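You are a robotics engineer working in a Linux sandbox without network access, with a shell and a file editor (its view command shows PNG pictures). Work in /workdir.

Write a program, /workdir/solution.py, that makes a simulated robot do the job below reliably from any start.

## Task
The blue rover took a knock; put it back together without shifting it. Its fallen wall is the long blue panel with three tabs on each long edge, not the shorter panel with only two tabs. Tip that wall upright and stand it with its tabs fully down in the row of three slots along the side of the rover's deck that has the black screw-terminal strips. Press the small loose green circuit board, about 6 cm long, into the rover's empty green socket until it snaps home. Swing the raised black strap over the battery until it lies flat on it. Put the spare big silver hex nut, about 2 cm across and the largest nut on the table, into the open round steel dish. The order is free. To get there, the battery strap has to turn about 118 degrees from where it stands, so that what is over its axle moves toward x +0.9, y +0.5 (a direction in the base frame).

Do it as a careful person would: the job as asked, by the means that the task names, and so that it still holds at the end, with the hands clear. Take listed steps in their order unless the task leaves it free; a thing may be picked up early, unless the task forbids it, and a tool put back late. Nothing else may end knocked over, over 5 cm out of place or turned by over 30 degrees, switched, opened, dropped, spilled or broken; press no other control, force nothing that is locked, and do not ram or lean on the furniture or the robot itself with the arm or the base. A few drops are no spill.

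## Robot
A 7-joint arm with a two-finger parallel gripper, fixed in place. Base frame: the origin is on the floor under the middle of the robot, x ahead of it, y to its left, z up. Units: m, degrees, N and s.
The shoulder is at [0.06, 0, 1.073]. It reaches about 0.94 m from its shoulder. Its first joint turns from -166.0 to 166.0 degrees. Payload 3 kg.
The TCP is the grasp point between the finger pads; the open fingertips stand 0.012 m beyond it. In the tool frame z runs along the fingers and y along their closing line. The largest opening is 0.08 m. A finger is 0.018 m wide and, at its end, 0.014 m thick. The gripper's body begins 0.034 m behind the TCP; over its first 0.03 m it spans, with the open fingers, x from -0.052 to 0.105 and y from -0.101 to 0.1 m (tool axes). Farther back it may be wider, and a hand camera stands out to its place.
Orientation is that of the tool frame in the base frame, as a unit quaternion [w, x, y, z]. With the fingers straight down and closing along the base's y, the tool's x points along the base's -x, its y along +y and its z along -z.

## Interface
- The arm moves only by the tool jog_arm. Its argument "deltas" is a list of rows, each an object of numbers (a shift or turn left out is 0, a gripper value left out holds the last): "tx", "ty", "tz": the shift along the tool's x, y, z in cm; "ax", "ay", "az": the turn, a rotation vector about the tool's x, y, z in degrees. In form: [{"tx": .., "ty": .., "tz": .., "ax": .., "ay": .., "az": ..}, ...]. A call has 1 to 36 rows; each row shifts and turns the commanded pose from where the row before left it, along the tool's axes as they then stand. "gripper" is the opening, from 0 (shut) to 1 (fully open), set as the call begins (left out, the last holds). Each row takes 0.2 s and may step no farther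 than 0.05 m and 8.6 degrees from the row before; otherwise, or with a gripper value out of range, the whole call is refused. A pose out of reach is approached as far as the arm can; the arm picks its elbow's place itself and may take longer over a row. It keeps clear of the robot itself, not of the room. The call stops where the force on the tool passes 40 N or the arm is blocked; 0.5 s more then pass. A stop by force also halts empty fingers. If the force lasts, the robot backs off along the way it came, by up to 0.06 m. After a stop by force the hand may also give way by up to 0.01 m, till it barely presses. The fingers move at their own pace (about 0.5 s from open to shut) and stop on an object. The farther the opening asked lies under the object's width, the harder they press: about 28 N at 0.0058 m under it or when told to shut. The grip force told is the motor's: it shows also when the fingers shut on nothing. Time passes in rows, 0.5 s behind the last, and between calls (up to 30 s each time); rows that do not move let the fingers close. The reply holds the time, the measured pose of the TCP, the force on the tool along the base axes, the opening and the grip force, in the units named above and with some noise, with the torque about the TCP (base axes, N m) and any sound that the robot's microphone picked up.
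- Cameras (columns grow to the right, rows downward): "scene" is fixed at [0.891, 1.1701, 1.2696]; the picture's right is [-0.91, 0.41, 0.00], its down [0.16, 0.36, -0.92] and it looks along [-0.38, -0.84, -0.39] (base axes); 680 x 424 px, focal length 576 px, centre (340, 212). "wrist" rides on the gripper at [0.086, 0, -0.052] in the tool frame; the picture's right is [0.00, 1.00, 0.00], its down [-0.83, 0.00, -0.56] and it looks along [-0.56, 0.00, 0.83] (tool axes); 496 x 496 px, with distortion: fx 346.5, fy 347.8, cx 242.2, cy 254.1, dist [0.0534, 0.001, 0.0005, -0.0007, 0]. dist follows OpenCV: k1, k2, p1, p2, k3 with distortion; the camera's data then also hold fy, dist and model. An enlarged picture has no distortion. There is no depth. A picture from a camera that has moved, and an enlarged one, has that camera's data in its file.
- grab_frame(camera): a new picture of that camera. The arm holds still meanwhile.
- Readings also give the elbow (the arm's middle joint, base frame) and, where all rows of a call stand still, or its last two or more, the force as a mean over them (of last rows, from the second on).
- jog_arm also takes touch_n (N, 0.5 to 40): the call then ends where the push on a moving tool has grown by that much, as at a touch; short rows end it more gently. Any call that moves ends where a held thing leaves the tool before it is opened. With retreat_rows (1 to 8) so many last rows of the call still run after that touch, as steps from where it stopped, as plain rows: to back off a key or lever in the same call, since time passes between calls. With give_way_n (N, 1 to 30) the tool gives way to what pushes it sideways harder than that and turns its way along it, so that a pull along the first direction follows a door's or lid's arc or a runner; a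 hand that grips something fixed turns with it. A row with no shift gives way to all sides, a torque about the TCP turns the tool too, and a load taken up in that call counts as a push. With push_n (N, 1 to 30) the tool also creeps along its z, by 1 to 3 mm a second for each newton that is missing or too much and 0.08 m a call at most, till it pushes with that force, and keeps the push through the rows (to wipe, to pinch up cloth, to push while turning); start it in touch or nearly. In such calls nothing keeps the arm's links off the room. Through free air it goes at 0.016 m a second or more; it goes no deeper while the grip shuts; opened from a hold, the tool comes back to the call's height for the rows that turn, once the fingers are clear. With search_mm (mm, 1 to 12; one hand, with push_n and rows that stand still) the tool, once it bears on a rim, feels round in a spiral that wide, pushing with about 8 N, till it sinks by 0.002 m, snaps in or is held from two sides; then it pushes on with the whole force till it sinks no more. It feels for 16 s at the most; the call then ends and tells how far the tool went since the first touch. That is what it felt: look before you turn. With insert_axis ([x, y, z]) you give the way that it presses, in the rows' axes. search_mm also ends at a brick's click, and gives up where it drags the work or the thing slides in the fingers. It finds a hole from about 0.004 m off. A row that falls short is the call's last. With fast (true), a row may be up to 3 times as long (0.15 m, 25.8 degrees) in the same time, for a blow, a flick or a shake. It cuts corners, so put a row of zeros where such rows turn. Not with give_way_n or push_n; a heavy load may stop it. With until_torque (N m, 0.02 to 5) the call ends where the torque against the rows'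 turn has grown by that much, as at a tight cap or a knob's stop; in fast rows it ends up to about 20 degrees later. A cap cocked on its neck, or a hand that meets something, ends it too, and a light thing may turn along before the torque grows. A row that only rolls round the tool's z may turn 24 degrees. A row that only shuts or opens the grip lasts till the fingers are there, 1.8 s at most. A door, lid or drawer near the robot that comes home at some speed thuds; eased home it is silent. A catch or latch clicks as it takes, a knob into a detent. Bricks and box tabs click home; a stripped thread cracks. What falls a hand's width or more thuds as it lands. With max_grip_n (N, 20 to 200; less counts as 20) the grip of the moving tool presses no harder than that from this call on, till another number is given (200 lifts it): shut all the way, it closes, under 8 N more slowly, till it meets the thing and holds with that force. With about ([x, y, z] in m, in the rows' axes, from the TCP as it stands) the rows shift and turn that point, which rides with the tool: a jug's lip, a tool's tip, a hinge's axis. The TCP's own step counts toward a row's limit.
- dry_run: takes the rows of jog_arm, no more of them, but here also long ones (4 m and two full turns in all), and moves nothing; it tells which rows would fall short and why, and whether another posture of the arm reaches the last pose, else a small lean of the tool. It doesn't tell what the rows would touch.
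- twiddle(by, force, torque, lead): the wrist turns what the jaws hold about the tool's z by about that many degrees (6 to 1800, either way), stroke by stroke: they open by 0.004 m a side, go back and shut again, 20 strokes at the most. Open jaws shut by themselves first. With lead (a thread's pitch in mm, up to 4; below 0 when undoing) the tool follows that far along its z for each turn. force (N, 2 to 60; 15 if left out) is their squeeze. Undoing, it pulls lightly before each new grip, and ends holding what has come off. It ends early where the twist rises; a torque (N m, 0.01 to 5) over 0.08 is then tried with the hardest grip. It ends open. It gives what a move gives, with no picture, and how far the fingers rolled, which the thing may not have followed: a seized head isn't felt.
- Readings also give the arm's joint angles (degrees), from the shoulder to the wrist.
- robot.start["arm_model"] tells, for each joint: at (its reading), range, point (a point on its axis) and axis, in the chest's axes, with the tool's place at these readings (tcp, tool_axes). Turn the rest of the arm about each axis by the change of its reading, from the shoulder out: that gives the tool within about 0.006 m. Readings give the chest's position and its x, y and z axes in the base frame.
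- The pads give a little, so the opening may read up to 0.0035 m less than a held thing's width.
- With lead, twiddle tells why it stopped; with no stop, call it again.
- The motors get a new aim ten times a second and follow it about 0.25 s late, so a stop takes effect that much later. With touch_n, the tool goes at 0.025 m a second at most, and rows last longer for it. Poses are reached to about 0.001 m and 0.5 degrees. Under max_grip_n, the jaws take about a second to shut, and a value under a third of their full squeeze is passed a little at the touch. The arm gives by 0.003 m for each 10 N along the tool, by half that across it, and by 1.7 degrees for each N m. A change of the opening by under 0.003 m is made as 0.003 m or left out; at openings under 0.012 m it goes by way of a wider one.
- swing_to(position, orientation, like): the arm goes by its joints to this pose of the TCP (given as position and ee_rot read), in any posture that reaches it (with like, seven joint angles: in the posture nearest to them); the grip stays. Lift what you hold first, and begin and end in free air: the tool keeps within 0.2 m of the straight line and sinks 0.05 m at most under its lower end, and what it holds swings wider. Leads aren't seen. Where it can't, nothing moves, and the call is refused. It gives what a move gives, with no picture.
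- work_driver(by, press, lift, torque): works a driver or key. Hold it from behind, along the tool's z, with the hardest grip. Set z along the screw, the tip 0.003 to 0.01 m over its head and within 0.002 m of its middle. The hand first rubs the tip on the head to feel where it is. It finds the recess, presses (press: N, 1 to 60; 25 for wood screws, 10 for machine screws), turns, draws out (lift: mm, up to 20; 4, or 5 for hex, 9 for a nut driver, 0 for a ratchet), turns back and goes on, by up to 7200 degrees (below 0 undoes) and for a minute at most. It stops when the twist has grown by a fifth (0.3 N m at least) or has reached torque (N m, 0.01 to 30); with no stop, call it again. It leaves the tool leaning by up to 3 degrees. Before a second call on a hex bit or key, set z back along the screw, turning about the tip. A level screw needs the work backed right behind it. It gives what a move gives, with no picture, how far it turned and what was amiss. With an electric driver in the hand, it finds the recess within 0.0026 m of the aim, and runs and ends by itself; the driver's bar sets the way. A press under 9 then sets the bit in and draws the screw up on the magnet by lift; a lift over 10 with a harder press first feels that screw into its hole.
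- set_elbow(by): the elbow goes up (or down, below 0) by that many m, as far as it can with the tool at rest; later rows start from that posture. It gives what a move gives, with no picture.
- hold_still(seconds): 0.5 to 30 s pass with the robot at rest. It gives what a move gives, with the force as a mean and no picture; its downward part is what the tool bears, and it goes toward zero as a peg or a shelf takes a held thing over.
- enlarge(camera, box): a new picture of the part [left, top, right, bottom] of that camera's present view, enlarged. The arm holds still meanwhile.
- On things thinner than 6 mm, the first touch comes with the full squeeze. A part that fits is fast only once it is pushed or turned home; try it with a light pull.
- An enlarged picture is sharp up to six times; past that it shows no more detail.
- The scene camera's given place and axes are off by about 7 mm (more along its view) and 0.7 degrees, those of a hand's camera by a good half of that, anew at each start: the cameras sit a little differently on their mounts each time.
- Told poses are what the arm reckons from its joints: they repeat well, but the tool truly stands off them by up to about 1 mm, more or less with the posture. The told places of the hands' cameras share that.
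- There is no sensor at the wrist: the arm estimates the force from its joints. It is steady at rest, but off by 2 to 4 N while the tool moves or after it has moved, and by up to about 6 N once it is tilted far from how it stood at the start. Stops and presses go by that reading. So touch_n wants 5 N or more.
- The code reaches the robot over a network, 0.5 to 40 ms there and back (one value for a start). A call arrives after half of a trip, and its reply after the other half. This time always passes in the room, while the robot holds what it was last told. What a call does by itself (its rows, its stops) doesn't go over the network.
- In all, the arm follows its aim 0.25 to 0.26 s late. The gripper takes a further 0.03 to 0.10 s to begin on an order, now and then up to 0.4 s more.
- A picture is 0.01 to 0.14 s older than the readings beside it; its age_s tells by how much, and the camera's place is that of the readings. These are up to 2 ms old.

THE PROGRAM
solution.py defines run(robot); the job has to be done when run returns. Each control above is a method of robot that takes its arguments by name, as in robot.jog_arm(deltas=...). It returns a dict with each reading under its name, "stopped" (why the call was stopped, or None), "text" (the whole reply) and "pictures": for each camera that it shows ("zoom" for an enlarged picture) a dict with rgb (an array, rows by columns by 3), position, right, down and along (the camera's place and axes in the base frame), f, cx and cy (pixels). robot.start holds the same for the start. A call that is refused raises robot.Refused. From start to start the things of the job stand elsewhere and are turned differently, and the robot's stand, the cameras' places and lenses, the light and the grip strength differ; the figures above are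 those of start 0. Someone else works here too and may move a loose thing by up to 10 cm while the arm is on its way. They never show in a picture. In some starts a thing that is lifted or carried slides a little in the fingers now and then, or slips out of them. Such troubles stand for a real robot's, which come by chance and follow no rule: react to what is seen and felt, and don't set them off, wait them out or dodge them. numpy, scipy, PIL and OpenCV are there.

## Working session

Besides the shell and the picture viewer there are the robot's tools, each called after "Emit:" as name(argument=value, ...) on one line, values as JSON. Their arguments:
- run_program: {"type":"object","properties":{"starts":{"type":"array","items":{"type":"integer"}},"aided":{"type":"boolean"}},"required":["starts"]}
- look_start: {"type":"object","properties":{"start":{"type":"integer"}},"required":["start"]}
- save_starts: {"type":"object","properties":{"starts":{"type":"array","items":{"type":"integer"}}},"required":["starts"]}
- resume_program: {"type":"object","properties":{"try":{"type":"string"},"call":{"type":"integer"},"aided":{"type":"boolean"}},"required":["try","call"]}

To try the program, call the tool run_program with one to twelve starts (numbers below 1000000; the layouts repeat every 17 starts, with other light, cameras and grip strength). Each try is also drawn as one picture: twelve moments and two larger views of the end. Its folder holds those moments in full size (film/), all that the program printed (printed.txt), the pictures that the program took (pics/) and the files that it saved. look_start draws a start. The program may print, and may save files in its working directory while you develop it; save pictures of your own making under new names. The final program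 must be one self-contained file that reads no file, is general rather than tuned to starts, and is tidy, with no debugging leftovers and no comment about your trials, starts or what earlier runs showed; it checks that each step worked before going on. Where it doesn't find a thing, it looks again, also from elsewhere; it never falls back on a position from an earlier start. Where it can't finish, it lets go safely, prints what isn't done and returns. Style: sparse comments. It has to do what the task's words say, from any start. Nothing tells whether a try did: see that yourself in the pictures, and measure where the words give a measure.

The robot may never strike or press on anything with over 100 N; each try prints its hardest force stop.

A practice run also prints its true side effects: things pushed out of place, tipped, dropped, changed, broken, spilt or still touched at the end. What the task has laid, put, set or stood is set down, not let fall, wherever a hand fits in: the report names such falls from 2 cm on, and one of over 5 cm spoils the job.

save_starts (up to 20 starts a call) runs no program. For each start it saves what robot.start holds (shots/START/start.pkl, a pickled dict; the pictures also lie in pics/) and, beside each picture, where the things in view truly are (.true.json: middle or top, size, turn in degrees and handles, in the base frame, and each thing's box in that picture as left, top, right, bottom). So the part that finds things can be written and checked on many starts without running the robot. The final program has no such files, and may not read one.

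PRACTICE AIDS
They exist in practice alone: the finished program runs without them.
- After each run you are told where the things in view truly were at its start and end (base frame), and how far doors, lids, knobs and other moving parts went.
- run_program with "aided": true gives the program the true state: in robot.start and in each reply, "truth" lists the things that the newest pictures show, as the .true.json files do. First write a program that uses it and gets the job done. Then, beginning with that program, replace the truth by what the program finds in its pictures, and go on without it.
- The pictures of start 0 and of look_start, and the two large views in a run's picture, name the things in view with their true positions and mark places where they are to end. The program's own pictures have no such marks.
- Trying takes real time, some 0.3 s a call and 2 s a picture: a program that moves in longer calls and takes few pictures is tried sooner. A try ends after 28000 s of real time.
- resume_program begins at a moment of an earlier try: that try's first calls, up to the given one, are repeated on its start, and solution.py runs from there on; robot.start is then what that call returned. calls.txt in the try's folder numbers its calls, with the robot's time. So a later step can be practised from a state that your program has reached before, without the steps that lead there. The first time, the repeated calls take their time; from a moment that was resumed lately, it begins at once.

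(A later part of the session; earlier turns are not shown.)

```bash
cd /workdir; python3 -c "
import pickle,json
import numpy as np
for s in range(17):
    d=pickle.load(open(f'shots/{s}/start.pkl','rb'))
    print('==',s,d['position'],d['ee_rot'],d['chest position'],d['joint angles'], d['pictures']['scene']['position'], d['pictures']['scene']['along'], d['pictures']['scene']['f'], d['arm_model']['point'][0])
    seen=set()
    for c in ['scene','wrist']:
        t=json.load(open(f'shots/{s}/pics/000_{c}.true.json'))
        for th in t['things']:
            if th['name'] in seen: continue
            seen.add(th['name'])
            th.pop('box',None)
            print('   ',th)
" > all.txt; head -c 28000 all.txt
```

```text
== 0 [0.0779, 0.4304, 1.0769] [0.0, 0.0, 1.0, 0.0] [-0.0, 0.0001, 1.0729] [67.1, -21.7, 19.2, 139.3, 7.9, 61.5, 81.2] [0.891  1.1701 1.2696] [-0.3788 -0.8377 -0.3934] 575.5 [0.06, 0.0, 0.0]
    {'name': 'slotted wall panel', 'centre': [0.269, 0.518, 0.746], 'size': [0.262, 0.013, 0.073], 'yaw': -60.0, 'tilt': 90, 'foot_top_z': [0.74, 0.753]}
    {'name': 'far deck slots', 'top': [0.508, 0.282, 0.812], 'size': [0.27, 0.014], 'yaw': 120.0}
    {'name': 'rover chassis', 'centre': [0.574, 0.429, 0.805], 'size': [0.525, 0.344, 0.131], 'yaw': 120.0, 'tilt': 0, 'foot_top_z': [0.739, 0.87]}
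    {'name': 'battery strap', 'centre': [0.61, 0.269, 0.88], 'handles': [[0.606, 0.267, 0.903]], 'moves': 'turns', 'axis': [0.5, -0.86, 0.0], 'pivot': [0.624, 0.277, 0.853], 'now': 120.0, 'shut_open': [-3.0, 170.0]}
    {'name': 'nut', 'centre': [0.403, 0.615, 0.744], 'size': [0.019, 0.016, 0.008], 'yaw': 135.0, 'tilt': 0, 'foot_top_z': [0.74, 0.748]}
    {'name': 'steel parts dish', 'centre': [0.322, 0.7, 0.752], 'size': [0.09, 0.088, 0.023], 'yaw': -138.0, 'tilt': 0, 'foot_top_z': [0.74, 0.763]}
    {'name': 'work lamp switch', 'centre': [0.113, 0.585, 0.774], 'handles': [[0.113, 0.585, 0.775]], 'moves': 'slides', 'axis': [-0.71, 0.71, 0.0], 'now': 0.008, 'shut_open': [0.0, 0.008]}
    {'name': 'work lamp cord', 'centre': [0.077, 0.701, 0.754], 'corners': [[0.088, 0.598, 0.752], [0.125, 0.677, 0.744], [0.047, 0.758, 0.745], [0.019, 0.733, 0.793]], 'top_z': 0.8}
== 1 [0.3206, 0.3645, 1.1375] [0.0, 0.0, 1.0, 0.001] [-0.0, -0.0, 1.0729] [53.2, -19.8, 1.1, 129.8, 0.4, 69.9, 54.1] [1.2378 0.7856 1.3069] [-0.7963 -0.3953 -0.4579] 535.5 [0.06, 0.0, 0.0]
    {'name': 'slotted wall panel', 'centre': [0.269, 0.518, 0.746], 'size': [0.262, 0.013, 0.073], 'yaw': -60.0, 'tilt': 90, 'foot_top_z': [0.74, 0.753]}
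    {'name': 'far deck slots', 'top': [0.508, 0.282, 0.812], 'size': [0.27, 0.014], 'yaw': 120.0}
    {'name': 'rover chassis', 'centre': [0.574, 0.429, 0.805], 'size': [0.525, 0.344, 0.131], 'yaw': 120.0, 'tilt': 0, 'foot_top_z': [0.739, 0.87]}
    {'name': 'battery strap', 'centre': [0.61, 0.269, 0.88], 'handles': [[0.606, 0.267, 0.903]], 'moves': 'turns', 'axis': [0.5, -0.86, 0.0], 'pivot': [0.624, 0.277, 0.853], 'now': 120.0, 'shut_open': [-3.0, 170.0]}
    {'name': 'nut', 'centre': [0.403, 0.615, 0.744], 'size': [0.019, 0.016, 0.008], 'yaw': 135.0, 'tilt': 0, 'foot_top_z': [0.74, 0.748]}
    {'name': 'steel parts dish', 'centre': [0.332, 0.709, 0.752], 'size': [0.09, 0.088, 0.023], 'yaw': 137.0, 'tilt': 0, 'foot_top_z': [0.74, 0.763]}
    {'name': 'motor nut', 'centre': [0.573, 0.241, 0.827], 'size': [0.01, 0.01, 0.003], 'yaw': 120.0, 'tilt': 0, 'foot_top_z': [0.825, 0.828]}
    {'name': 'rover battery', 'centre': [0.636, 0.307, 0.839], 'size': [0.164, 0.046, 0.028], 'yaw': 120.0, 'tilt': 0, 'foot_top_z': [0.825, 0.853]}
== 2 [0.4126, -0.0097, 1.1105] [-0.001, 0.0, 1.0, 0.0] [-0.0001, 0.0001, 1.0731] [-0.3, -36.9, -1.1, 147.5, -0.7, 69.4, -0.9] [1.0885 0.9709 1.2108] [-0.7025 -0.6388 -0.3136] 582.5 [0.06, 0.0, 0.0]
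    {'name': 'slotted wall panel', 'centre': [0.198, 0.518, 0.746], 'size': [0.262, 0.013, 0.073], 'yaw': -60.0, 'tilt': 90, 'foot_top_z': [0.74, 0.753]}
    {'name': 'rover chassis', 'centre': [0.504, 0.429, 0.805], 'size': [0.525, 0.344, 0.131], 'yaw': 120.0, 'tilt': 0, 'foot_top_z': [0.739, 0.87]}
    {'name': 'battery strap', 'centre': [0.54, 0.269, 0.88], 'handles': [[0.536, 0.267, 0.903]], 'moves': 'turns', 'axis': [0.5, -0.86, 0.0], 'pivot': [0.553, 0.277, 0.853], 'now': 120.0, 'shut_open': [-3.0, 170.0]}
    {'name': 'nut', 'centre': [0.332, 0.615, 0.744], 'size': [0.019, 0.016, 0.008], 'yaw': 135.0, 'tilt': 0, 'foot_top_z': [0.74, 0.748]}
    {'name': 'steel parts dish', 'centre': [0.283, 0.72, 0.752], 'size': [0.09, 0.088, 0.023], 'yaw': -36.0, 'tilt': 0, 'foot_top_z': [0.74, 0.763]}
    {'name': 'motor nut', 'centre': [0.517, 0.214, 0.827], 'size': [0.01, 0.009, 0.003], 'yaw': 120.0, 'tilt': 0, 'foot_top_z': [0.825, 0.828]}
    {'name': 'drive wheel', 'centre': [0.484, 0.212, 0.778], 'moves': 'turns', 'axis': [-0.86, -0.5, 0.0], 'pivot': [0.494, 0.218, 0.778], 'now': 0.0, 'shut_open': [0.0, 360.0]}
    {'name': 'balance board', 'centre': [0.59, 0.032, 0.744], 'size': [0.03, 0.04, 0.008], 'yaw': 135.0, 'tilt': 0, 'foot_top_z': [0.74, 0.748]}
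    {'name': 'balance wire', 'centre': [0.622, 0.156, 0.798], 'corners': [[0.689, 0.091, 0.743], [0.689, 0.091, 0.743], [0.589, 0.23, 0.853], [0.577, 0.204, 0.859]], 'top_z': 0.859}
    {'name': 'balance board lead', 'centre': [0.624, 0.003, 0.746], 'corners': [[0.601, 0.021, 0.744], [0.649, -0.012, 0.752], [0.649, -0.012, 0.752], [0.601, 0.021, 0.744]], 'top_z': 0.752}
== 3 [0.1675, 0.5156, 1.0453] [0.001, -0.002, 1.0, -0.001] [-0.0, 0.0002, 1.0731] [77.5, -2.0, 0.7, 124.8, -0.1, 57.1, 78.1] [1.3178 0.673  1.1221] [-0.9048 -0.3609 -0.226 ] 582.5 [0.06, 0.0, 0.0]
    {'name': 'slotted wall panel', 'centre': [0.269, 0.447, 0.746], 'size': [0.262, 0.013, 0.073], 'yaw': -60.0, 'tilt': 90, 'foot_top_z': [0.74, 0.753]}
    {'name': 'far deck slots', 'top': [0.508, 0.211, 0.812], 'size': [0.27, 0.014], 'yaw': 120.0}
    {'name': 'rover chassis', 'centre': [0.574, 0.358, 0.805], 'size': [0.525, 0.344, 0.131], 'yaw': 120.0, 'tilt': 0, 'foot_top_z': [0.739, 0.87]}
    {'name': 'battery strap', 'centre': [0.61, 0.198, 0.88], 'handles': [[0.606, 0.196, 0.903]], 'moves': 'turns', 'axis': [0.5, -0.86, 0.0], 'pivot': [0.624, 0.206, 0.853], 'now': 120.0, 'shut_open': [-3.0, 170.0]}
    {'name': 'nut', 'centre': [0.403, 0.544, 0.744], 'size': [0.019, 0.016, 0.008], 'yaw': 135.0, 'tilt': 0, 'foot_top_z': [0.74, 0.748]}
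    {'name': 'steel parts dish', 'centre': [0.359, 0.651, 0.752], 'size': [0.09, 0.088, 0.023], 'yaw': -41.0, 'tilt': 0, 'foot_top_z': [0.74, 0.763]}
    {'name': 'work lamp switch', 'centre': [0.113, 0.515, 0.774], 'handles': [[0.113, 0.515, 0.775]], 'moves': 'slides', 'axis': [-0.71, 0.71, 0.0], 'now': 0.008, 'shut_open': [0.0, 0.008]}
    {'name': 'alcohol pad tin', 'centre': [0.184, 0.651, 0.749], 'size': [0.066, 0.066, 0.018], 'yaw': 135.0, 'tilt': 0, 'foot_top_z': [0.74, 0.757]}
    {'name': 'work lamp cord', 'centre': [0.077, 0.63, 0.754], 'corners': [[0.088, 0.528, 0.752], [0.125, 0.606, 0.744], [0.047, 0.688, 0.745], [0.019, 0.663, 0.793]], 'top_z': 0.8}
    {'name': 'work lamp plug', 'centre': [-0.002, 0.641, 0.782], 'size': [0.036, 0.04, 0.043], 'yaw': 135.0, 'tilt': 0, 'foot_top_z': [0.76, 0.803]}
    {'name': 'brass wool', 'centre': [0.17, 0.735, 0.76], 'moves': 'slides', 'axis': [0.0, 0.0, -1.0], 'now': -0.0, 'shut_open': [0.0, 0.011]}
    {'name': 'brass wool pot', 'centre': [0.17, 0.735, 0.752], 'size': [0.064, 0.064, 0.025], 'yaw': 135.0, 'tilt': 0, 'foot_top_z': [0.74, 0.765]}
    {'name': 'nail brush', 'centre': [0.297, 0.735, 0.757], 'size': [0.095, 0.036, 0.034], 'yaw': -155.0, 'tilt': 0, 'foot_top_z': [0.74, 0.774]}
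    {'name': 'soldering station plug', 'centre': [-0.076, 0.716, 0.782], 'size': [0.036, 0.04, 0.043], 'yaw': 135.0, 'tilt': 0, 'foot_top_z': [0.76, 0.803]}
    {'name': 'controller module', 'centre': [0.446, 0.474, 0.742], 'size': [0.053, 0.021, 0.005], 'yaw': 135.0, 'tilt': 0, 'foot_top_z': [0.74, 0.745]}
    {'name': 'wire offcut', 'centre': [0.379, 0.716, 0.741], 'size': [0.025, 0.007, 0.002], 'yaw': -116.0, 'tilt': 0, 'foot_top_z': [0.74, 0.742]}
== 4 [0.5292, 0.0061, 1.0383] [-0.001, 0.001, 1.0, 0.0] [0.0, 0.0, 1.0731] [0.7, -11.1, 0.1, 136.2, 0.0, 54.9, 0.8] [1.3412 0.1001 1.1558] [-0.9385  0.1744 -0.298 ] 577.3 [0.06, 0.0, 0.0]
    {'name': 'slotted wall panel', 'centre': [0.269, 0.447, 0.746], 'size': [0.262, 0.013, 0.073], 'yaw': -60.0, 'tilt': 90, 'foot_top_z': [0.74, 0.753]}
    {'name': 'rover chassis', 'centre': [0.574, 0.358, 0.805], 'size': [0.525, 0.344, 0.131], 'yaw': 120.0, 'tilt': 0, 'foot_top_z': [0.739, 0.87]}
    {'name': 'battery strap', 'centre': [0.61, 0.198, 0.88], 'handles': [[0.606, 0.196, 0.903]], 'moves': 'turns', 'axis': [0.5, -0.86, 0.0], 'pivot': [0.624, 0.206, 0.853], 'now': 120.0, 'shut_open': [-3.0, 170.0]}
    {'name': 'nut', 'centre': [0.403, 0.544, 0.744], 'size': [0.019, 0.016, 0.008], 'yaw': 135.0, 'tilt': 0, 'foot_top_z': [0.74, 0.748]}
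    {'name': 'steel parts dish', 'centre': [0.324, 0.622, 0.752], 'size': [0.09, 0.088, 0.023], 'yaw': 137.0, 'tilt': 0, 'foot_top_z': [0.74, 0.763]}
    {'name': 'motor nut', 'centre': [0.587, 0.143, 0.827], 'size': [0.01, 0.009, 0.003], 'yaw': 120.0, 'tilt': 0, 'foot_top_z': [0.825, 0.828]}
    {'name': 'drive wheel', 'centre': [0.555, 0.142, 0.778], 'moves': 'turns', 'axis': [-0.86, -0.5, 0.0], 'pivot': [0.565, 0.147, 0.778], 'now': 0.0, 'shut_open': [0.0, 360.0]}
    {'name': 'balance wire', 'centre': [0.693, 0.085, 0.798], 'corners': [[0.76, 0.02, 0.743], [0.76, 0.02, 0.743], [0.66, 0.159, 0.853], [0.648, 0.134, 0.859]], 'top_z': 0.859}
    {'name': 'rover battery', 'centre': [0.636, 0.236, 0.839], 'size': [0.164, 0.046, 0.028], 'yaw': 120.0, 'tilt': 0, 'foot_top_z': [0.825, 0.853]}
    {'name': 'balance board', 'centre': [0.661, -0.039, 0.744], 'size': [0.03, 0.04, 0.008], 'yaw': 135.0, 'tilt': 0, 'foot_top_z': [0.74, 0.748]}
== 5 [0.4486, -0.0419, 1.1296] [0.001, 0.0, 1.0, 0.001] [-0.0, -0.0001, 1.0731] [-4.0, -30.0, -1.8, 139.6, -0.9, 70.3, -5.3] [0.9863 1.0221 1.3139] [-0.5393 -0.7277 -0.4237] 573.7 [0.06, 0.0, 0.0]
    {'name': 'slotted wall panel', 'centre': [0.234, 0.482, 0.746], 'size': [0.262, 0.013, 0.073], 'yaw': -60.0, 'tilt': 90, 'foot_top_z': [0.74, 0.753]}
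    {'name': 'rover chassis', 'centre': [0.539, 0.393, 0.805], 'size': [0.525, 0.344, 0.131], 'yaw': 120.0, 'tilt': 0, 'foot_top_z': [0.739, 0.87]}
    {'name': 'battery strap', 'centre': [0.575, 0.234, 0.88], 'handles': [[0.571, 0.231, 0.903]], 'moves': 'turns', 'axis': [0.5, -0.86, 0.0], 'pivot': [0.588, 0.242, 0.853], 'now': 120.0, 'shut_open': [-3.0, 170.0]}
    {'name': 'nut', 'centre': [0.368, 0.58, 0.744], 'size': [0.019, 0.016, 0.008], 'yaw': 135.0, 'tilt': 0, 'foot_top_z': [0.74, 0.748]}
    {'name': 'steel parts dish', 'centre': [0.32, 0.685, 0.752], 'size': [0.09, 0.088, 0.023], 'yaw': 142.0, 'tilt': 0, 'foot_top_z': [0.74, 0.763]}
    {'name': 'motor nut', 'centre': [0.552, 0.179, 0.827], 'size': [0.01, 0.009, 0.003], 'yaw': 120.0, 'tilt': 0, 'foot_top_z': [0.825, 0.828]}
    {'name': 'drive wheel', 'centre': [0.52, 0.177, 0.778], 'moves': 'turns', 'axis': [-0.86, -0.5, 0.0], 'pivot': [0.529, 0.183, 0.778], 'now': 0.0, 'shut_open': [0.0, 360.0]}
    {'name': 'balance wire', 'centre': [0.657, 0.121, 0.798], 'corners': [[0.724, 0.055, 0.743], [0.724, 0.055, 0.743], [0.625, 0.195, 0.853], [0.613, 0.169, 0.859]], 'top_z': 0.859}
    {'name': 'balance board', 'centre': [0.626, -0.004, 0.744], 'size': [0.03, 0.04, 0.008], 'yaw': 135.0, 'tilt': 0, 'foot_top_z': [0.74, 0.748]}
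    {'name': 'balance board lead', 'centre': [0.66, -0.032, 0.746], 'corners': [[0.636, -0.014, 0.744], [0.684, -0.048, 0.752], [0.684, -0.048, 0.752], [0.636, -0.014, 0.744]], 'top_z': 0.752}
== 6 [0.4623, 0.2978, 1.0505] [0.0, -0.001, 1.0, -0.001] [0.0002, 0.0, 1.073] [36.4, -6.6, 0.1, 129.5, -0.1, 57.2, 36.5] [1.3231 0.5219 1.2617] [-0.8797 -0.1616 -0.4473] 547.9 [0.06, 0.0, 0.0]
    {'name': 'slotted wall panel', 'centre': [0.269, 0.447, 0.746], 'size': [0.262, 0.013, 0.073], 'yaw': -60.0, 'tilt': 90, 'foot_top_z': [0.74, 0.753]}
    {'name': 'far deck slots', 'top': [0.508, 0.211, 0.812], 'size': [0.27, 0.014], 'yaw': 120.0}
    {'name': 'rover chassis', 'centre': [0.574, 0.358, 0.805], 'size': [0.525, 0.344, 0.131], 'yaw': 120.0, 'tilt': 0, 'foot_top_z': [0.739, 0.87]}
    {'name': 'battery strap', 'centre': [0.61, 0.198, 0.88], 'handles': [[0.606, 0.196, 0.903]], 'moves': 'turns', 'axis': [0.5, -0.86, 0.0], 'pivot': [0.624, 0.206, 0.853], 'now': 120.0, 'shut_open': [-3.0, 170.0]}
    {'name': 'nut', 'centre': [0.403, 0.544, 0.744], 'size': [0.019, 0.016, 0.008], 'yaw': 135.0, 'tilt': 0, 'foot_top_z': [0.74, 0.748]}
    {'name': 'steel parts dish', 'centre': [0.34, 0.633, 0.752], 'size': [0.09, 0.088, 0.023], 'yaw': 50.0, 'tilt': 0, 'foot_top_z': [0.74, 0.763]}
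    {'name': 'rover battery', 'centre': [0.636, 0.236, 0.839], 'size': [0.164, 0.046, 0.028], 'yaw': 120.0, 'tilt': 0, 'foot_top_z': [0.825, 0.853]}
    {'name': 'motor nut', 'centre': [0.573, 0.17, 0.827], 'size': [0.01, 0.01, 0.003], 'yaw': 120.0, 'tilt': 0, 'foot_top_z': [0.825, 0.828]}
    {'name': 'timber stand', 'centre': [0.63, 0.251, 0.776], 'size': [0.174, 0.19, 0.072], 'yaw': 120.0, 'tilt': 0, 'foot_top_z': [0.74, 0.812]}
    {'name': 'drive wheel', 'centre': [0.555, 0.142, 0.778], 'moves': 'turns', 'axis': [-0.86, -0.5, 0.0], 'pivot': [0.565, 0.147, 0.778], 'now': 0.0, 'shut_open': [0.0, 360.0]}
== 7 [0.3885, 0.1329, 1.1251] [0.0, 0.0, 1.0, 0.0] [0.0, 0.0001, 1.0731] [19.7, -37.0, 2.0, 145.4, 1.2, 71.6, 20.8] [0.7655 1.1295 1.2606] [-0.3205 -0.8686 -0.3778] 577.1 [0.06, 0.0, 0.0]
    {'name': 'slotted wall panel', 'centre': [0.198, 0.447, 0.746], 'size': [0.262, 0.013, 0.073], 'yaw': -60.0, 'tilt': 90, 'foot_top_z': [0.74, 0.753]}
    {'name': 'far deck slots', 'top': [0.438, 0.211, 0.812], 'size': [0.27, 0.014], 'yaw': 120.0}
    {'name': 'rover chassis', 'centre': [0.504, 0.358, 0.805], 'size': [0.525, 0.344, 0.131], 'yaw': 120.0, 'tilt': 0, 'foot_top_z': [0.739, 0.87]}
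    {'name': 'battery strap', 'centre': [0.54, 0.198, 0.88], 'handles': [[0.536, 0.196, 0.903]], 'moves': 'turns', 'axis': [0.5, -0.86, 0.0], 'pivot': [0.553, 0.206, 0.853], 'now': 120.0, 'shut_open': [-3.0, 170.0]}
    {'name': 'nut', 'centre': [0.332, 0.544, 0.744], 'size': [0.019, 0.016, 0.008], 'yaw': 135.0, 'tilt': 0, 'foot_top_z': [0.74, 0.748]}
    {'name': 'steel parts dish', 'centre': [0.238, 0.606, 0.752], 'size': [0.09, 0.088, 0.023], 'yaw': -43.0, 'tilt': 0, 'foot_top_z': [0.74, 0.763]}
    {'name': 'motor nut', 'centre': [0.503, 0.17, 0.827], 'size': [0.01, 0.01, 0.003], 'yaw': 120.0, 'tilt': 0, 'foot_top_z': [0.825, 0.828]}
    {'name': 'rover battery', 'centre': [0.565, 0.236, 0.839], 'size': [0.164, 0.046, 0.028], 'yaw': 120.0, 'tilt': 0, 'foot_top_z': [0.825, 0.853]}
    {'name': 'drive wheel', 'centre': [0.484, 0.142, 0.778], 'moves': 'turns', 'axis': [-0.86, -0.5, 0.0], 'pivot': [0.494, 0.147, 0.778], 'now': 0.0, 'shut_open': [0.0, 360.0]}
    {'name': 'caster nut', 'centre': [0.482, 0.326, 0.827], 'size': [0.009, 0.01, 0.003], 'yaw': 120.0, 'tilt': 0, 'foot_top_z': [0.825, 0.828]}
    {'name': 'balance wire', 'centre': [0.622, 0.085, 0.798], 'corners': [[0.689, 0.02, 0.743], [0.689, 0.02, 0.743], [0.589, 0.159, 0.853], [0.577, 0.134, 0.859]], 'top_z': 0.859}
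== 8 [0.4372, 0.3425, 1.073] [0.0, 0.0, 1.0, 0.0] [-0.0, 0.0003, 1.073] [41.7, -6.4, 0.5, 125.8, 0.1, 60.6, 42.2] [1.2142 0.6801 1.2292] [-0.8522 -0.3593 -0.3804] 582.5 [0.06, 0.0, 0.0]
    {'name': 'slotted wall panel', 'centre': [0.198, 0.447, 0.746], 'size': [0.262, 0.013, 0.073], 'yaw': -60.0, 'tilt': 90, 'foot_top_z': [0.74, 0.753]}
    {'name': 'far deck slots', 'top': [0.438, 0.211, 0.812], 'size': [0.27, 0.014], 'yaw': 120.0}
    {'name': 'rover chassis', 'centre': [0.504, 0.358, 0.805], 'size': [0.525, 0.344, 0.131], 'yaw': 120.0, 'tilt': 0, 'foot_top_z': [0.739, 0.87]}
    {'name': 'battery strap', 'centre': [0.54, 0.198, 0.88], 'handles': [[0.536, 0.196, 0.903]], 'moves': 'turns', 'axis': [0.5, -0.86, 0.0], 'pivot': [0.553, 0.206, 0.853], 'now': 120.0, 'shut_open': [-3.0, 170.0]}
    {'name': 'nut', 'centre': [0.332, 0.544, 0.744], 'size': [0.019, 0.016, 0.008], 'yaw': 135.0, 'tilt': 0, 'foot_top_z': [0.74, 0.748]}
    {'name': 'steel parts dish', 'centre': [0.279, 0.637, 0.752], 'size': [0.09, 0.088, 0.023], 'yaw': -135.0, 'tilt': 0, 'foot_top_z': [0.74, 0.763]}
    {'name': 'caster nut', 'centre': [0.482, 0.326, 0.827], 'size': [0.009, 0.01, 0.003], 'yaw': 120.0, 'tilt': 0, 'foot_top_z': [0.825, 0.828]}
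    {'name': 'rover battery', 'centre': [0.565, 0.236, 0.839], 'size': [0.164, 0.046, 0.028], 'yaw': 120.0, 'tilt': 0, 'foot_top_z': [0.825, 0.853]}
    {'name': 'motor nut', 'centre': [0.524, 0.183, 0.827], 'size': [0.009, 0.01, 0.003], 'yaw': 120.0, 'tilt': 0, 'foot_top_z': [0.825, 0.828]}
    {'name': 'timber stand', 'centre': [0.559, 0.251, 0.776], 'size': [0.174, 0.19, 0.072], 'yaw': 120.0, 'tilt': 0, 'foot_top_z': [0.74, 0.812]}
== 9 [0.1583, 0.4445, 1.1063] [0.0, 0.0, 1.0, 0.0] [0.0001, -0.0001, 1.0731] [76.6, -17.4, 0.9, 132.2, 0.3, 65.3, 77.3] [ 1.5669 -0.0146  1.3909] [-0.8773  0.2756 -0.393 ] 582.5 [0.06, 0.0, 0.0]
    {'name': 'slotted wall panel', 'centre': [0.234, 0.482, 0.746], 'size': [0.262, 0.013, 0.073], 'yaw': -60.0, 'tilt': 90, 'foot_top_z': [0.74, 0.753]}
    {'name': 'far deck slots', 'top': [0.473, 0.246, 0.812], 'size': [0.27, 0.014], 'yaw': 120.0}
    {'name': 'rover chassis', 'centre': [0.539, 0.393, 0.805], 'size': [0.525, 0.344, 0.131], 'yaw': 120.0, 'tilt': 0, 'foot_top_z': [0.739, 0.87]}
    {'name': 'battery strap', 'centre': [0.575, 0.234, 0.88], 'handles': [[0.571, 0.231, 0.903]], 'moves': 'turns', 'axis': [0.5, -0.86, 0.0], 'pivot': [0.588, 0.242, 0.853], 'now': 120.0, 'shut_open': [-3.0, 170.0]}
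    {'name': 'nut', 'centre': [0.368, 0.58, 0.744], 'size': [0.019, 0.016, 0.008], 'yaw': 135.0, 'tilt': 0, 'foot_top_z': [0.74, 0.748]}
    {'name': 'steel parts dish', 'centre': [0.317, 0.68, 0.752], 'size': [0.09, 0.088, 0.023], 'yaw': -137.0, 'tilt': 0, 'foot_top_z': [0.74, 0.763]}
    {'name': 'work lamp switch', 'centre': [0.078, 0.55, 0.774], 'handles': [[0.078, 0.55, 0.775]], 'moves': 'slides', 'axis': [-0.71, 0.71, 0.0], 'now': 0.008, 'shut_open': [0.0, 0.008]}
    {'name': 'alcohol pad tin', 'centre': [0.148, 0.686, 0.749], 'size': [0.066, 0.066, 0.018], 'yaw': 135.0, 'tilt': 0, 'foot_top_z': [0.74, 0.757]}
    {'name': 'work lamp cord', 'centre': [0.041, 0.665, 0.754], 'corners': [[0.052, 0.563, 0.752], [0.089, 0.641, 0.744], [0.011, 0.723, 0.745], [-0.016, 0.698, 0.793]], 'top_z': 0.8}
    {'name': 'work lamp plug', 'centre': [-0.037, 0.677, 0.782], 'size': [0.036, 0.04, 0.043], 'yaw': 135.0, 'tilt': 0, 'foot_top_z': [0.76, 0.803]}
    {'name': 'controller module', 'centre': [0.41, 0.509, 0.742], 'size': [0.053, 0.021, 0.005], 'yaw': 135.0, 'tilt': 0, 'foot_top_z': [0.74, 0.745]}
== 10 [0.0834, 0.4738, 1.1244] [0.0, 0.0, 1.0, 0.0] [0.0, -0.0001, 1.0731] [68.4, -15.5, 17.2, 126.8, 4.9, 68.0, 83.2] [1.3327 0.5145 1.1327] [-0.9569 -0.1338 -0.2576] 582.5 [0.06, 0.0, 0.0]
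    {'name': 'slotted wall panel', 'centre': [0.234, 0.482, 0.746], 'size': [0.262, 0.013, 0.073], 'yaw': -60.0, 'tilt': 90, 'foot_top_z': [0.74, 0.753]}
    {'name': 'far deck slots', 'top': [0.473, 0.246, 0.812], 'size': [0.27, 0.014], 'yaw': 120.0}
    {'name': 'rover chassis', 'centre': [0.539, 0.393, 0.805], 'size': [0.525, 0.344, 0.131], 'yaw': 120.0, 'tilt': 0, 'foot_top_z': [0.739, 0.87]}
    {'name': 'battery strap', 'centre': [0.575, 0.234, 0.88], 'handles': [[0.571, 0.231, 0.903]], 'moves': 'turns', 'axis': [0.5, -0.86, 0.0], 'pivot': [0.588, 0.242, 0.853], 'now': 120.0, 'shut_open': [-3.0, 170.0]}
    {'name': 'nut', 'centre': [0.368, 0.58, 0.744], 'size': [0.019, 0.016, 0.008], 'yaw': 135.0, 'tilt': 0, 'foot_top_z': [0.74, 0.748]}
    {'name': 'steel parts dish', 'centre': [0.302, 0.681, 0.752], 'size': [0.09, 0.088, 0.023], 'yaw': 46.0, 'tilt': 0, 'foot_top_z': [0.74, 0.763]}
    {'name': 'work lamp switch', 'centre': [0.078, 0.55, 0.774], 'handles': [[0.078, 0.55, 0.775]], 'moves': 'slides', 'axis': [-0.71, 0.71, 0.0], 'now': 0.008, 'shut_open': [0.0, 0.008]}
    {'name': 'work lamp plug', 'centre': [-0.037, 0.677, 0.782], 'size': [0.036, 0.04, 0.043], 'yaw': 135.0, 'tilt': 0, 'foot_top_z': [0.76, 0.803]}
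    {'name': 'work lamp cord', 'centre': [0.041, 0.665, 0.754], 'corners': [[0.052, 0.563, 0.752], [0.089, 0.641, 0.744], [0.011, 0.723, 0.745], [-0.016, 0.698, 0.793]], 'top_z': 0.8}
    {'name': 'alcohol pad tin', 'centre': [0.148, 0.686, 0.749], 'size': [0.066, 0.066, 0.018], 'yaw': 135.0, 'tilt': 0, 'foot_top_z': [0.74, 0.757]}
== 11 [0.3979, 0.1022, 1.1265] [0.001, 0.002, 1.0, 0.0] [0.0001, 0.0002, 1.073] [14.6, -37.3, 1.9, 145.4, 1.2, 71.8, 15.9] [1.2397 0.6591 1.1742] [-0.8901 -0.339  -0.3046] 582.5 [0.06, 0.0, 0.0]
    {'name': 'slotted wall panel', 'centre': [0.198, 0.447, 0.746], 'size': [0.262, 0.013, 0.073], 'yaw': -60.0, 'tilt': 90, 'foot_top_z': [0.74, 0.753]}
    {'name': 'far deck slots', 'top': [0.438, 0.211, 0.812], 'size': [0.27, 0.014], 'yaw': 120.0}
    {'name': 'rover chassis', 'centre': [0.504, 0.358, 0.805], 'size': [0.525, 0.344, 0.131], 'yaw': 120.0, 'tilt': 0, 'foot_top_z': [0.739, 0.87]}
    {'name': 'battery strap', 'centre': [0.54, 0.198, 0.88], 'handles': [[0.536, 0.196, 0.903]], 'moves': 'turns', 'axis': [0.5, -0.86, 0.0], 'pivot': [0.553, 0.206, 0.853], 'now': 120.0, 'shut_open': [-3.0, 170.0]}
    {'name': 'nut', 'centre': [0.332, 0.544, 0.744], 'size': [0.019, 0.016, 0.008], 'yaw': 135.0, 'tilt': 0, 'foot_top_z': [0.74, 0.748]}
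    {'name': 'steel parts dish', 'centre': [0.279, 0.64, 0.752], 'size': [0.09, 0.088, 0.023], 'yaw': 49.0, 'tilt': 0, 'foot_top_z': [0.74, 0.763]}
    {'name': 'motor nut', 'centre': [0.503, 0.17, 0.827], 'size': [0.01, 0.01, 0.003], 'yaw': 120.0, 'tilt': 0, 'foot_top_z': [0.825, 0.828]}
    {'name': 'rover battery', 'centre': [0.565, 0.236, 0.839], 'size': [0.164, 0.046, 0.028], 'yaw': 120.0, 'tilt': 0, 'foot_top_z': [0.825, 0.853]}
    {'name': 'drive wheel', 'centre': [0.484, 0.142, 0.778], 'moves': 'turns', 'axis': [-0.86, -0.5, 0.0], 'pivot': [0.494, 0.147, 0.778], 'now': 0.0, 'shut_open': [0.0, 360.0]}
    {'name': 'caster nut', 'centre': [0.482, 0.326, 0.827], 'size': [0.009, 0.01, 0.003], 'yaw': 120.0, 'tilt': 0, 'foot_top_z': [0.825, 0.828]}
    {'name': 'balance wire', 'centre': [0.622, 0.085, 0.798], 'corners': [[0.689, 0.02, 0.743], [0.689, 0.02, 0.743], [0.589, 0.159, 0.853], [0.577, 0.134, 0.859]], 'top_z': 0.859}
== 12 [0.3761, 0.2872, 1.0911] [0.0, 0.0, 1.0, 0.0] [0.0003, -0.0, 1.0731] [41.2, -21.8, 1.0, 138.5, 0.4, 63.3, 41.9] [0.5251 1.243  1.1024] [-0.0883 -0.9681 -0.2344] 579.6 [0.06, 0.0, 0.0]
    {'name': 'slotted wall panel', 'centre': [0.198, 0.447, 0.746], 'size': [0.262, 0.013, 0.073], 'yaw': -60.0, 'tilt': 90, 'foot_top_z': [0.74, 0.753]}
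    {'name': 'far deck slots', 'top': [0.438, 0.211, 0.812], 'size': [0.27, 0.014], 'yaw': 120.0}
    {'name': 'rover chassis', 'centre': [0.504, 0.358, 0.805], 'size': [0.525, 0.344, 0.131], 'yaw': 120.0, 'tilt': 0, 'foot_top_z': [0.739, 0.87]}
    {'name': 'battery strap', 'centre': [0.54, 0.198, 0.88], 'handles': [[0.536, 0.196, 0.903]], 'moves': 'turns', 'axis': [0.5, -0.86, 0.0], 'pivot': [0.553, 0.206, 0.853], 'now': 120.0, 'shut_open': [-3.0, 170.0]}
    {'name': 'nut', 'centre': [0.332, 0.544, 0.744], 'size': [0.019, 0.016, 0.008], 'yaw': 135.0, 'tilt': 0, 'foot_top_z': [0.74, 0.748]}
    {'name': 'steel parts dish', 'centre': [0.332, 0.658, 0.752], 'size': [0.09, 0.088, 0.023], 'yaw': 135.0, 'tilt': 0, 'foot_top_z': [0.74, 0.763]}
    {'name': 'motor nut', 'centre': [0.503, 0.17, 0.827], 'size': [0.01, 0.01, 0.003], 'yaw': 120.0, 'tilt': 0, 'foot_top_z': [0.825, 0.828]}
    {'name': 'rover battery', 'centre': [0.565, 0.236, 0.839], 'size': [0.164, 0.046, 0.028], 'yaw': 120.0, 'tilt': 0, 'foot_top_z': [0.825, 0.853]}
    {'name': 'timber stand', 'centre': [0.559, 0.251, 0.776], 'size': [0.174, 0.19, 0.072], 'yaw': 120.0, 'tilt': 0, 'foot_top_z': [0.74, 0.812]}
    {'name': 'drive wheel', 'centre': [0.484, 0.142, 0.778], 'moves': 'turns', 'axis': [-0.86, -0.5, 0.0], 'pivot': [0.494, 0.147, 0.778], 'now': 0.0, 'shut_open': [0.0, 360.0]}
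== 13 [0.3349, 0.449, 1.0536] [0.0, 0.0, 1.0, 0.001] [0.0001, 0.0001, 1.0727] [58.4, -2.6, 0.2, 124.4, 0.0, 58.2, 58.5] [0.9274 1.1283 1.311 ] [-0.4016 -0.7922 -0.4595] 571.8 [0.06, 0.0, 0.0]
    {'name': 'slotted wall panel', 'centre': [0.269, 0.518, 0.746], 'size': [0.262, 0.013, 0.073], 'yaw': -60.0, 'tilt': 90, 'foot_top_z': [0.74, 0.753]}
    {'name': 'far deck slots', 'top': [0.508, 0.282, 0.812], 'size': [0.27, 0.014], 'yaw': 120.0}
    {'name': 'rover chassis', 'centre': [0.574, 0.429, 0.805], 'size': [0.525, 0.344, 0.131], 'yaw': 120.0, 'tilt': 0, 'foot_top_z': [0.739, 0.87]}
    {'name': 'battery strap', 'centre': [0.61, 0.269, 0.88], 'handles': [[0.606, 0.267, 0.903]], 'moves': 'turns', 'axis': [0.5, -0.86, 0.0], 'pivot': [0.624, 0.277, 0.853], 'now': 120.0, 'shut_open': [-3.0, 170.0]}
    {'name': 'nut', 'centre': [0.403, 0.615, 0.744], 'size': [0.019, 0.016, 0.008], 'yaw': 135.0, 'tilt': 0, 'foot_top_z': [0.74, 0.748]}
    {'name': 'steel parts dish', 'centre': [0.403, 0.728, 0.752], 'size': [0.09, 0.088, 0.023], 'yaw': 135.0, 'tilt': 0, 'foot_top_z': [0.74, 0.763]}
    {'name': 'controller module', 'centre': [0.446, 0.544, 0.742], 'size': [0.053, 0.021, 0.005], 'yaw': 135.0, 'tilt': 0, 'foot_top_z': [0.74, 0.745]}
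    {'name': 'work lamp switch', 'centre': [0.113, 0.585, 0.774], 'handles': [[0.113, 0.585, 0.775]], 'moves': 'slides', 'axis': [-0.71, 0.71, 0.0], 'now': 0.008, 'shut_open': [0.0, 0.008]}
    {'name': 'rover battery', 'centre': [0.636, 0.307, 0.839], 'size': [0.164, 0.046, 0.028], 'yaw': 120.0, 'tilt': 0, 'foot_top_z': [0.825, 0.853]}
    {'name': 'motor nut', 'centre': [0.595, 0.254, 0.827], 'size': [0.009, 0.01, 0.003], 'yaw': 120.0, 'tilt': 0, 'foot_top_z': [0.825, 0.828]}
    {'name': 'timber stand', 'centre': [0.63, 0.321, 0.776], 'size': [0.174, 0.19, 0.072], 'yaw': 120.0, 'tilt': 0, 'foot_top_z': [0.74, 0.812]}
    {'name': 'drive wheel', 'centre': [0.555, 0.212, 0.778], 'moves': 'turns', 'axis': [-0.86, -0.5, 0.0], 'pivot': [0.565, 0.218, 0.778], 'now': 0.0, 'shut_open': [0.0, 360.0]}
    {'name': 'alcohol pad tin', 'centre': [0.184, 0.721, 0.749], 'size': [0.066, 0.066, 0.018], 'yaw': 135.0, 'tilt': 0, 'foot_top_z': [0.74, 0.757]}
== 14 [0.4067, 0.3496, 1.1349] [0.0, 0.0, 1.0, 0.0] [-0.0001, 0.0, 1.0731] [44.5, -11.9, 0.7, 122.4, 0.1, 69.4, 45.2] [1.299  0.3119 1.15  ] [-0.953   0.0902 -0.2891] 580.0 [0.06, 0.0, 0.0]
    {'name': 'slotted wall panel', 'centre': [0.198, 0.518, 0.746], 'size': [0.262, 0.013, 0.073], 'yaw': -60.0, 'tilt': 90, 'foot_top_z': [0.74, 0.753]}
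    {'name': 'far deck slots', 'top': [0.438, 0.282, 0.812], 'size': [0.27, 0.014], 'yaw': 120.0}
    {'name': 'rover chassis', 'centre': [0.504, 0.429, 0.805], 'size': [0.525, 0.344, 0.131], 'yaw': 120.0, 'tilt': 0, 'foot_top_z': [0.739, 0.87]}
    {'name': 'battery strap', 'centre': [0.54, 0.269, 0.88], 'handles': [[0.536, 0.267, 0.903]], 'moves': 'turns', 'axis': [0.5, -0.86, 0.0], 'pivot': [0.553, 0.277, 0.853], 'now': 120.0, 'shut_open': [-3.0, 170.0]}
    {'name': 'nut', 'centre': [0.332, 0.615, 0.744], 'size': [0.019, 0.016, 0.008], 'yaw': 135.0, 'tilt': 0, 'foot_top_z': [0.74, 0.748]}
    {'name': 'steel parts dish', 'centre': [0.332, 0.728, 0.752], 'size': [0.09, 0.088, 0.023], 'yaw': 135.0, 'tilt': 0, 'foot_top_z': [0.74, 0.763]}
    {'name': 'caster nut', 'centre': [0.482, 0.397, 0.827], 'size': [0.009, 0.01, 0.003], 'yaw': 120.0, 'tilt': 0, 'foot_top_z': [0.825, 0.828]}
    {'name': 'rover battery', 'centre': [0.565, 0.307, 0.839], 'size': [0.164, 0.046, 0.028], 'yaw': 120.0, 'tilt': 0, 'foot_top_z': [0.825, 0.853]}
    {'name': 'motor nut', 'centre': [0.503, 0.241, 0.827], 'size': [0.01, 0.01, 0.003], 'yaw': 120.0, 'tilt': 0, 'foot_top_z': [0.825, 0.828]}
    {'name': 'timber stand', 'centre': [0.559, 0.321, 0.776], 'size': [0.174, 0.19, 0.072], 'yaw': 120.0, 'tilt': 0, 'foot_top_z': [0.74, 0.812]}
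    {'name': 'drive wheel', 'centre': [0.484, 0.212, 0.778], 'moves': 'turns', 'axis': [-0.86, -0.5, 0.0], 'pivot': [0.494, 0.218, 0.778], 'now': 0.0, 'shut_open': [0.0, 360.0]}
== 15 [0.4498, 0.1352, 1.1359] [0.0, 0.0, 1.0, 0.0] [-0.0002, -0.0001, 1.073] [18.4, -26.1, 0.6, 135.6, 0.3, 70.6, 18.9] [-0.2757  0.921   1.1317] [ 0.7761 -0.5738 -0.2616] 582.5 [0.06, 0.0, 0.0]
    {'name': 'slotted wall panel', 'centre': [0.269, 0.518, 0.746], 'size': [0.262, 0.013, 0.073], 'yaw': -60.0, 'tilt': 90, 'foot_top_z': [0.74, 0.753]}
    {'name': 'far deck slots', 'top': 
```

```bash
cd /workdir; mkdir -p v; python3 -c "
import cv2,numpy as np
for c,n,cols in (('scene',0,3),('wrist',0,4)):
    ims=[cv2.imread(f'shots/{s}/pics/000_{c}.png') for s in range(17)]
    for i,im in enumerate(ims): cv2.putText(im,str(i),(5,25),0,1,(0,255,255),2)
    per=cols*3
    for k in range(0,17,per):
        g=ims[k:k+per]
        while len(g)%cols: g.append(np.zeros_like(ims[0]))
        cv2.imwrite(f'v/{c}{k}.png',np.vstack([np.hstack(g[i:i+cols]) for i in range(0,len(g),cols)]))
"; ls v
```

```text
scene0.png
scene9.png
wrist0.png
wrist12.png
```

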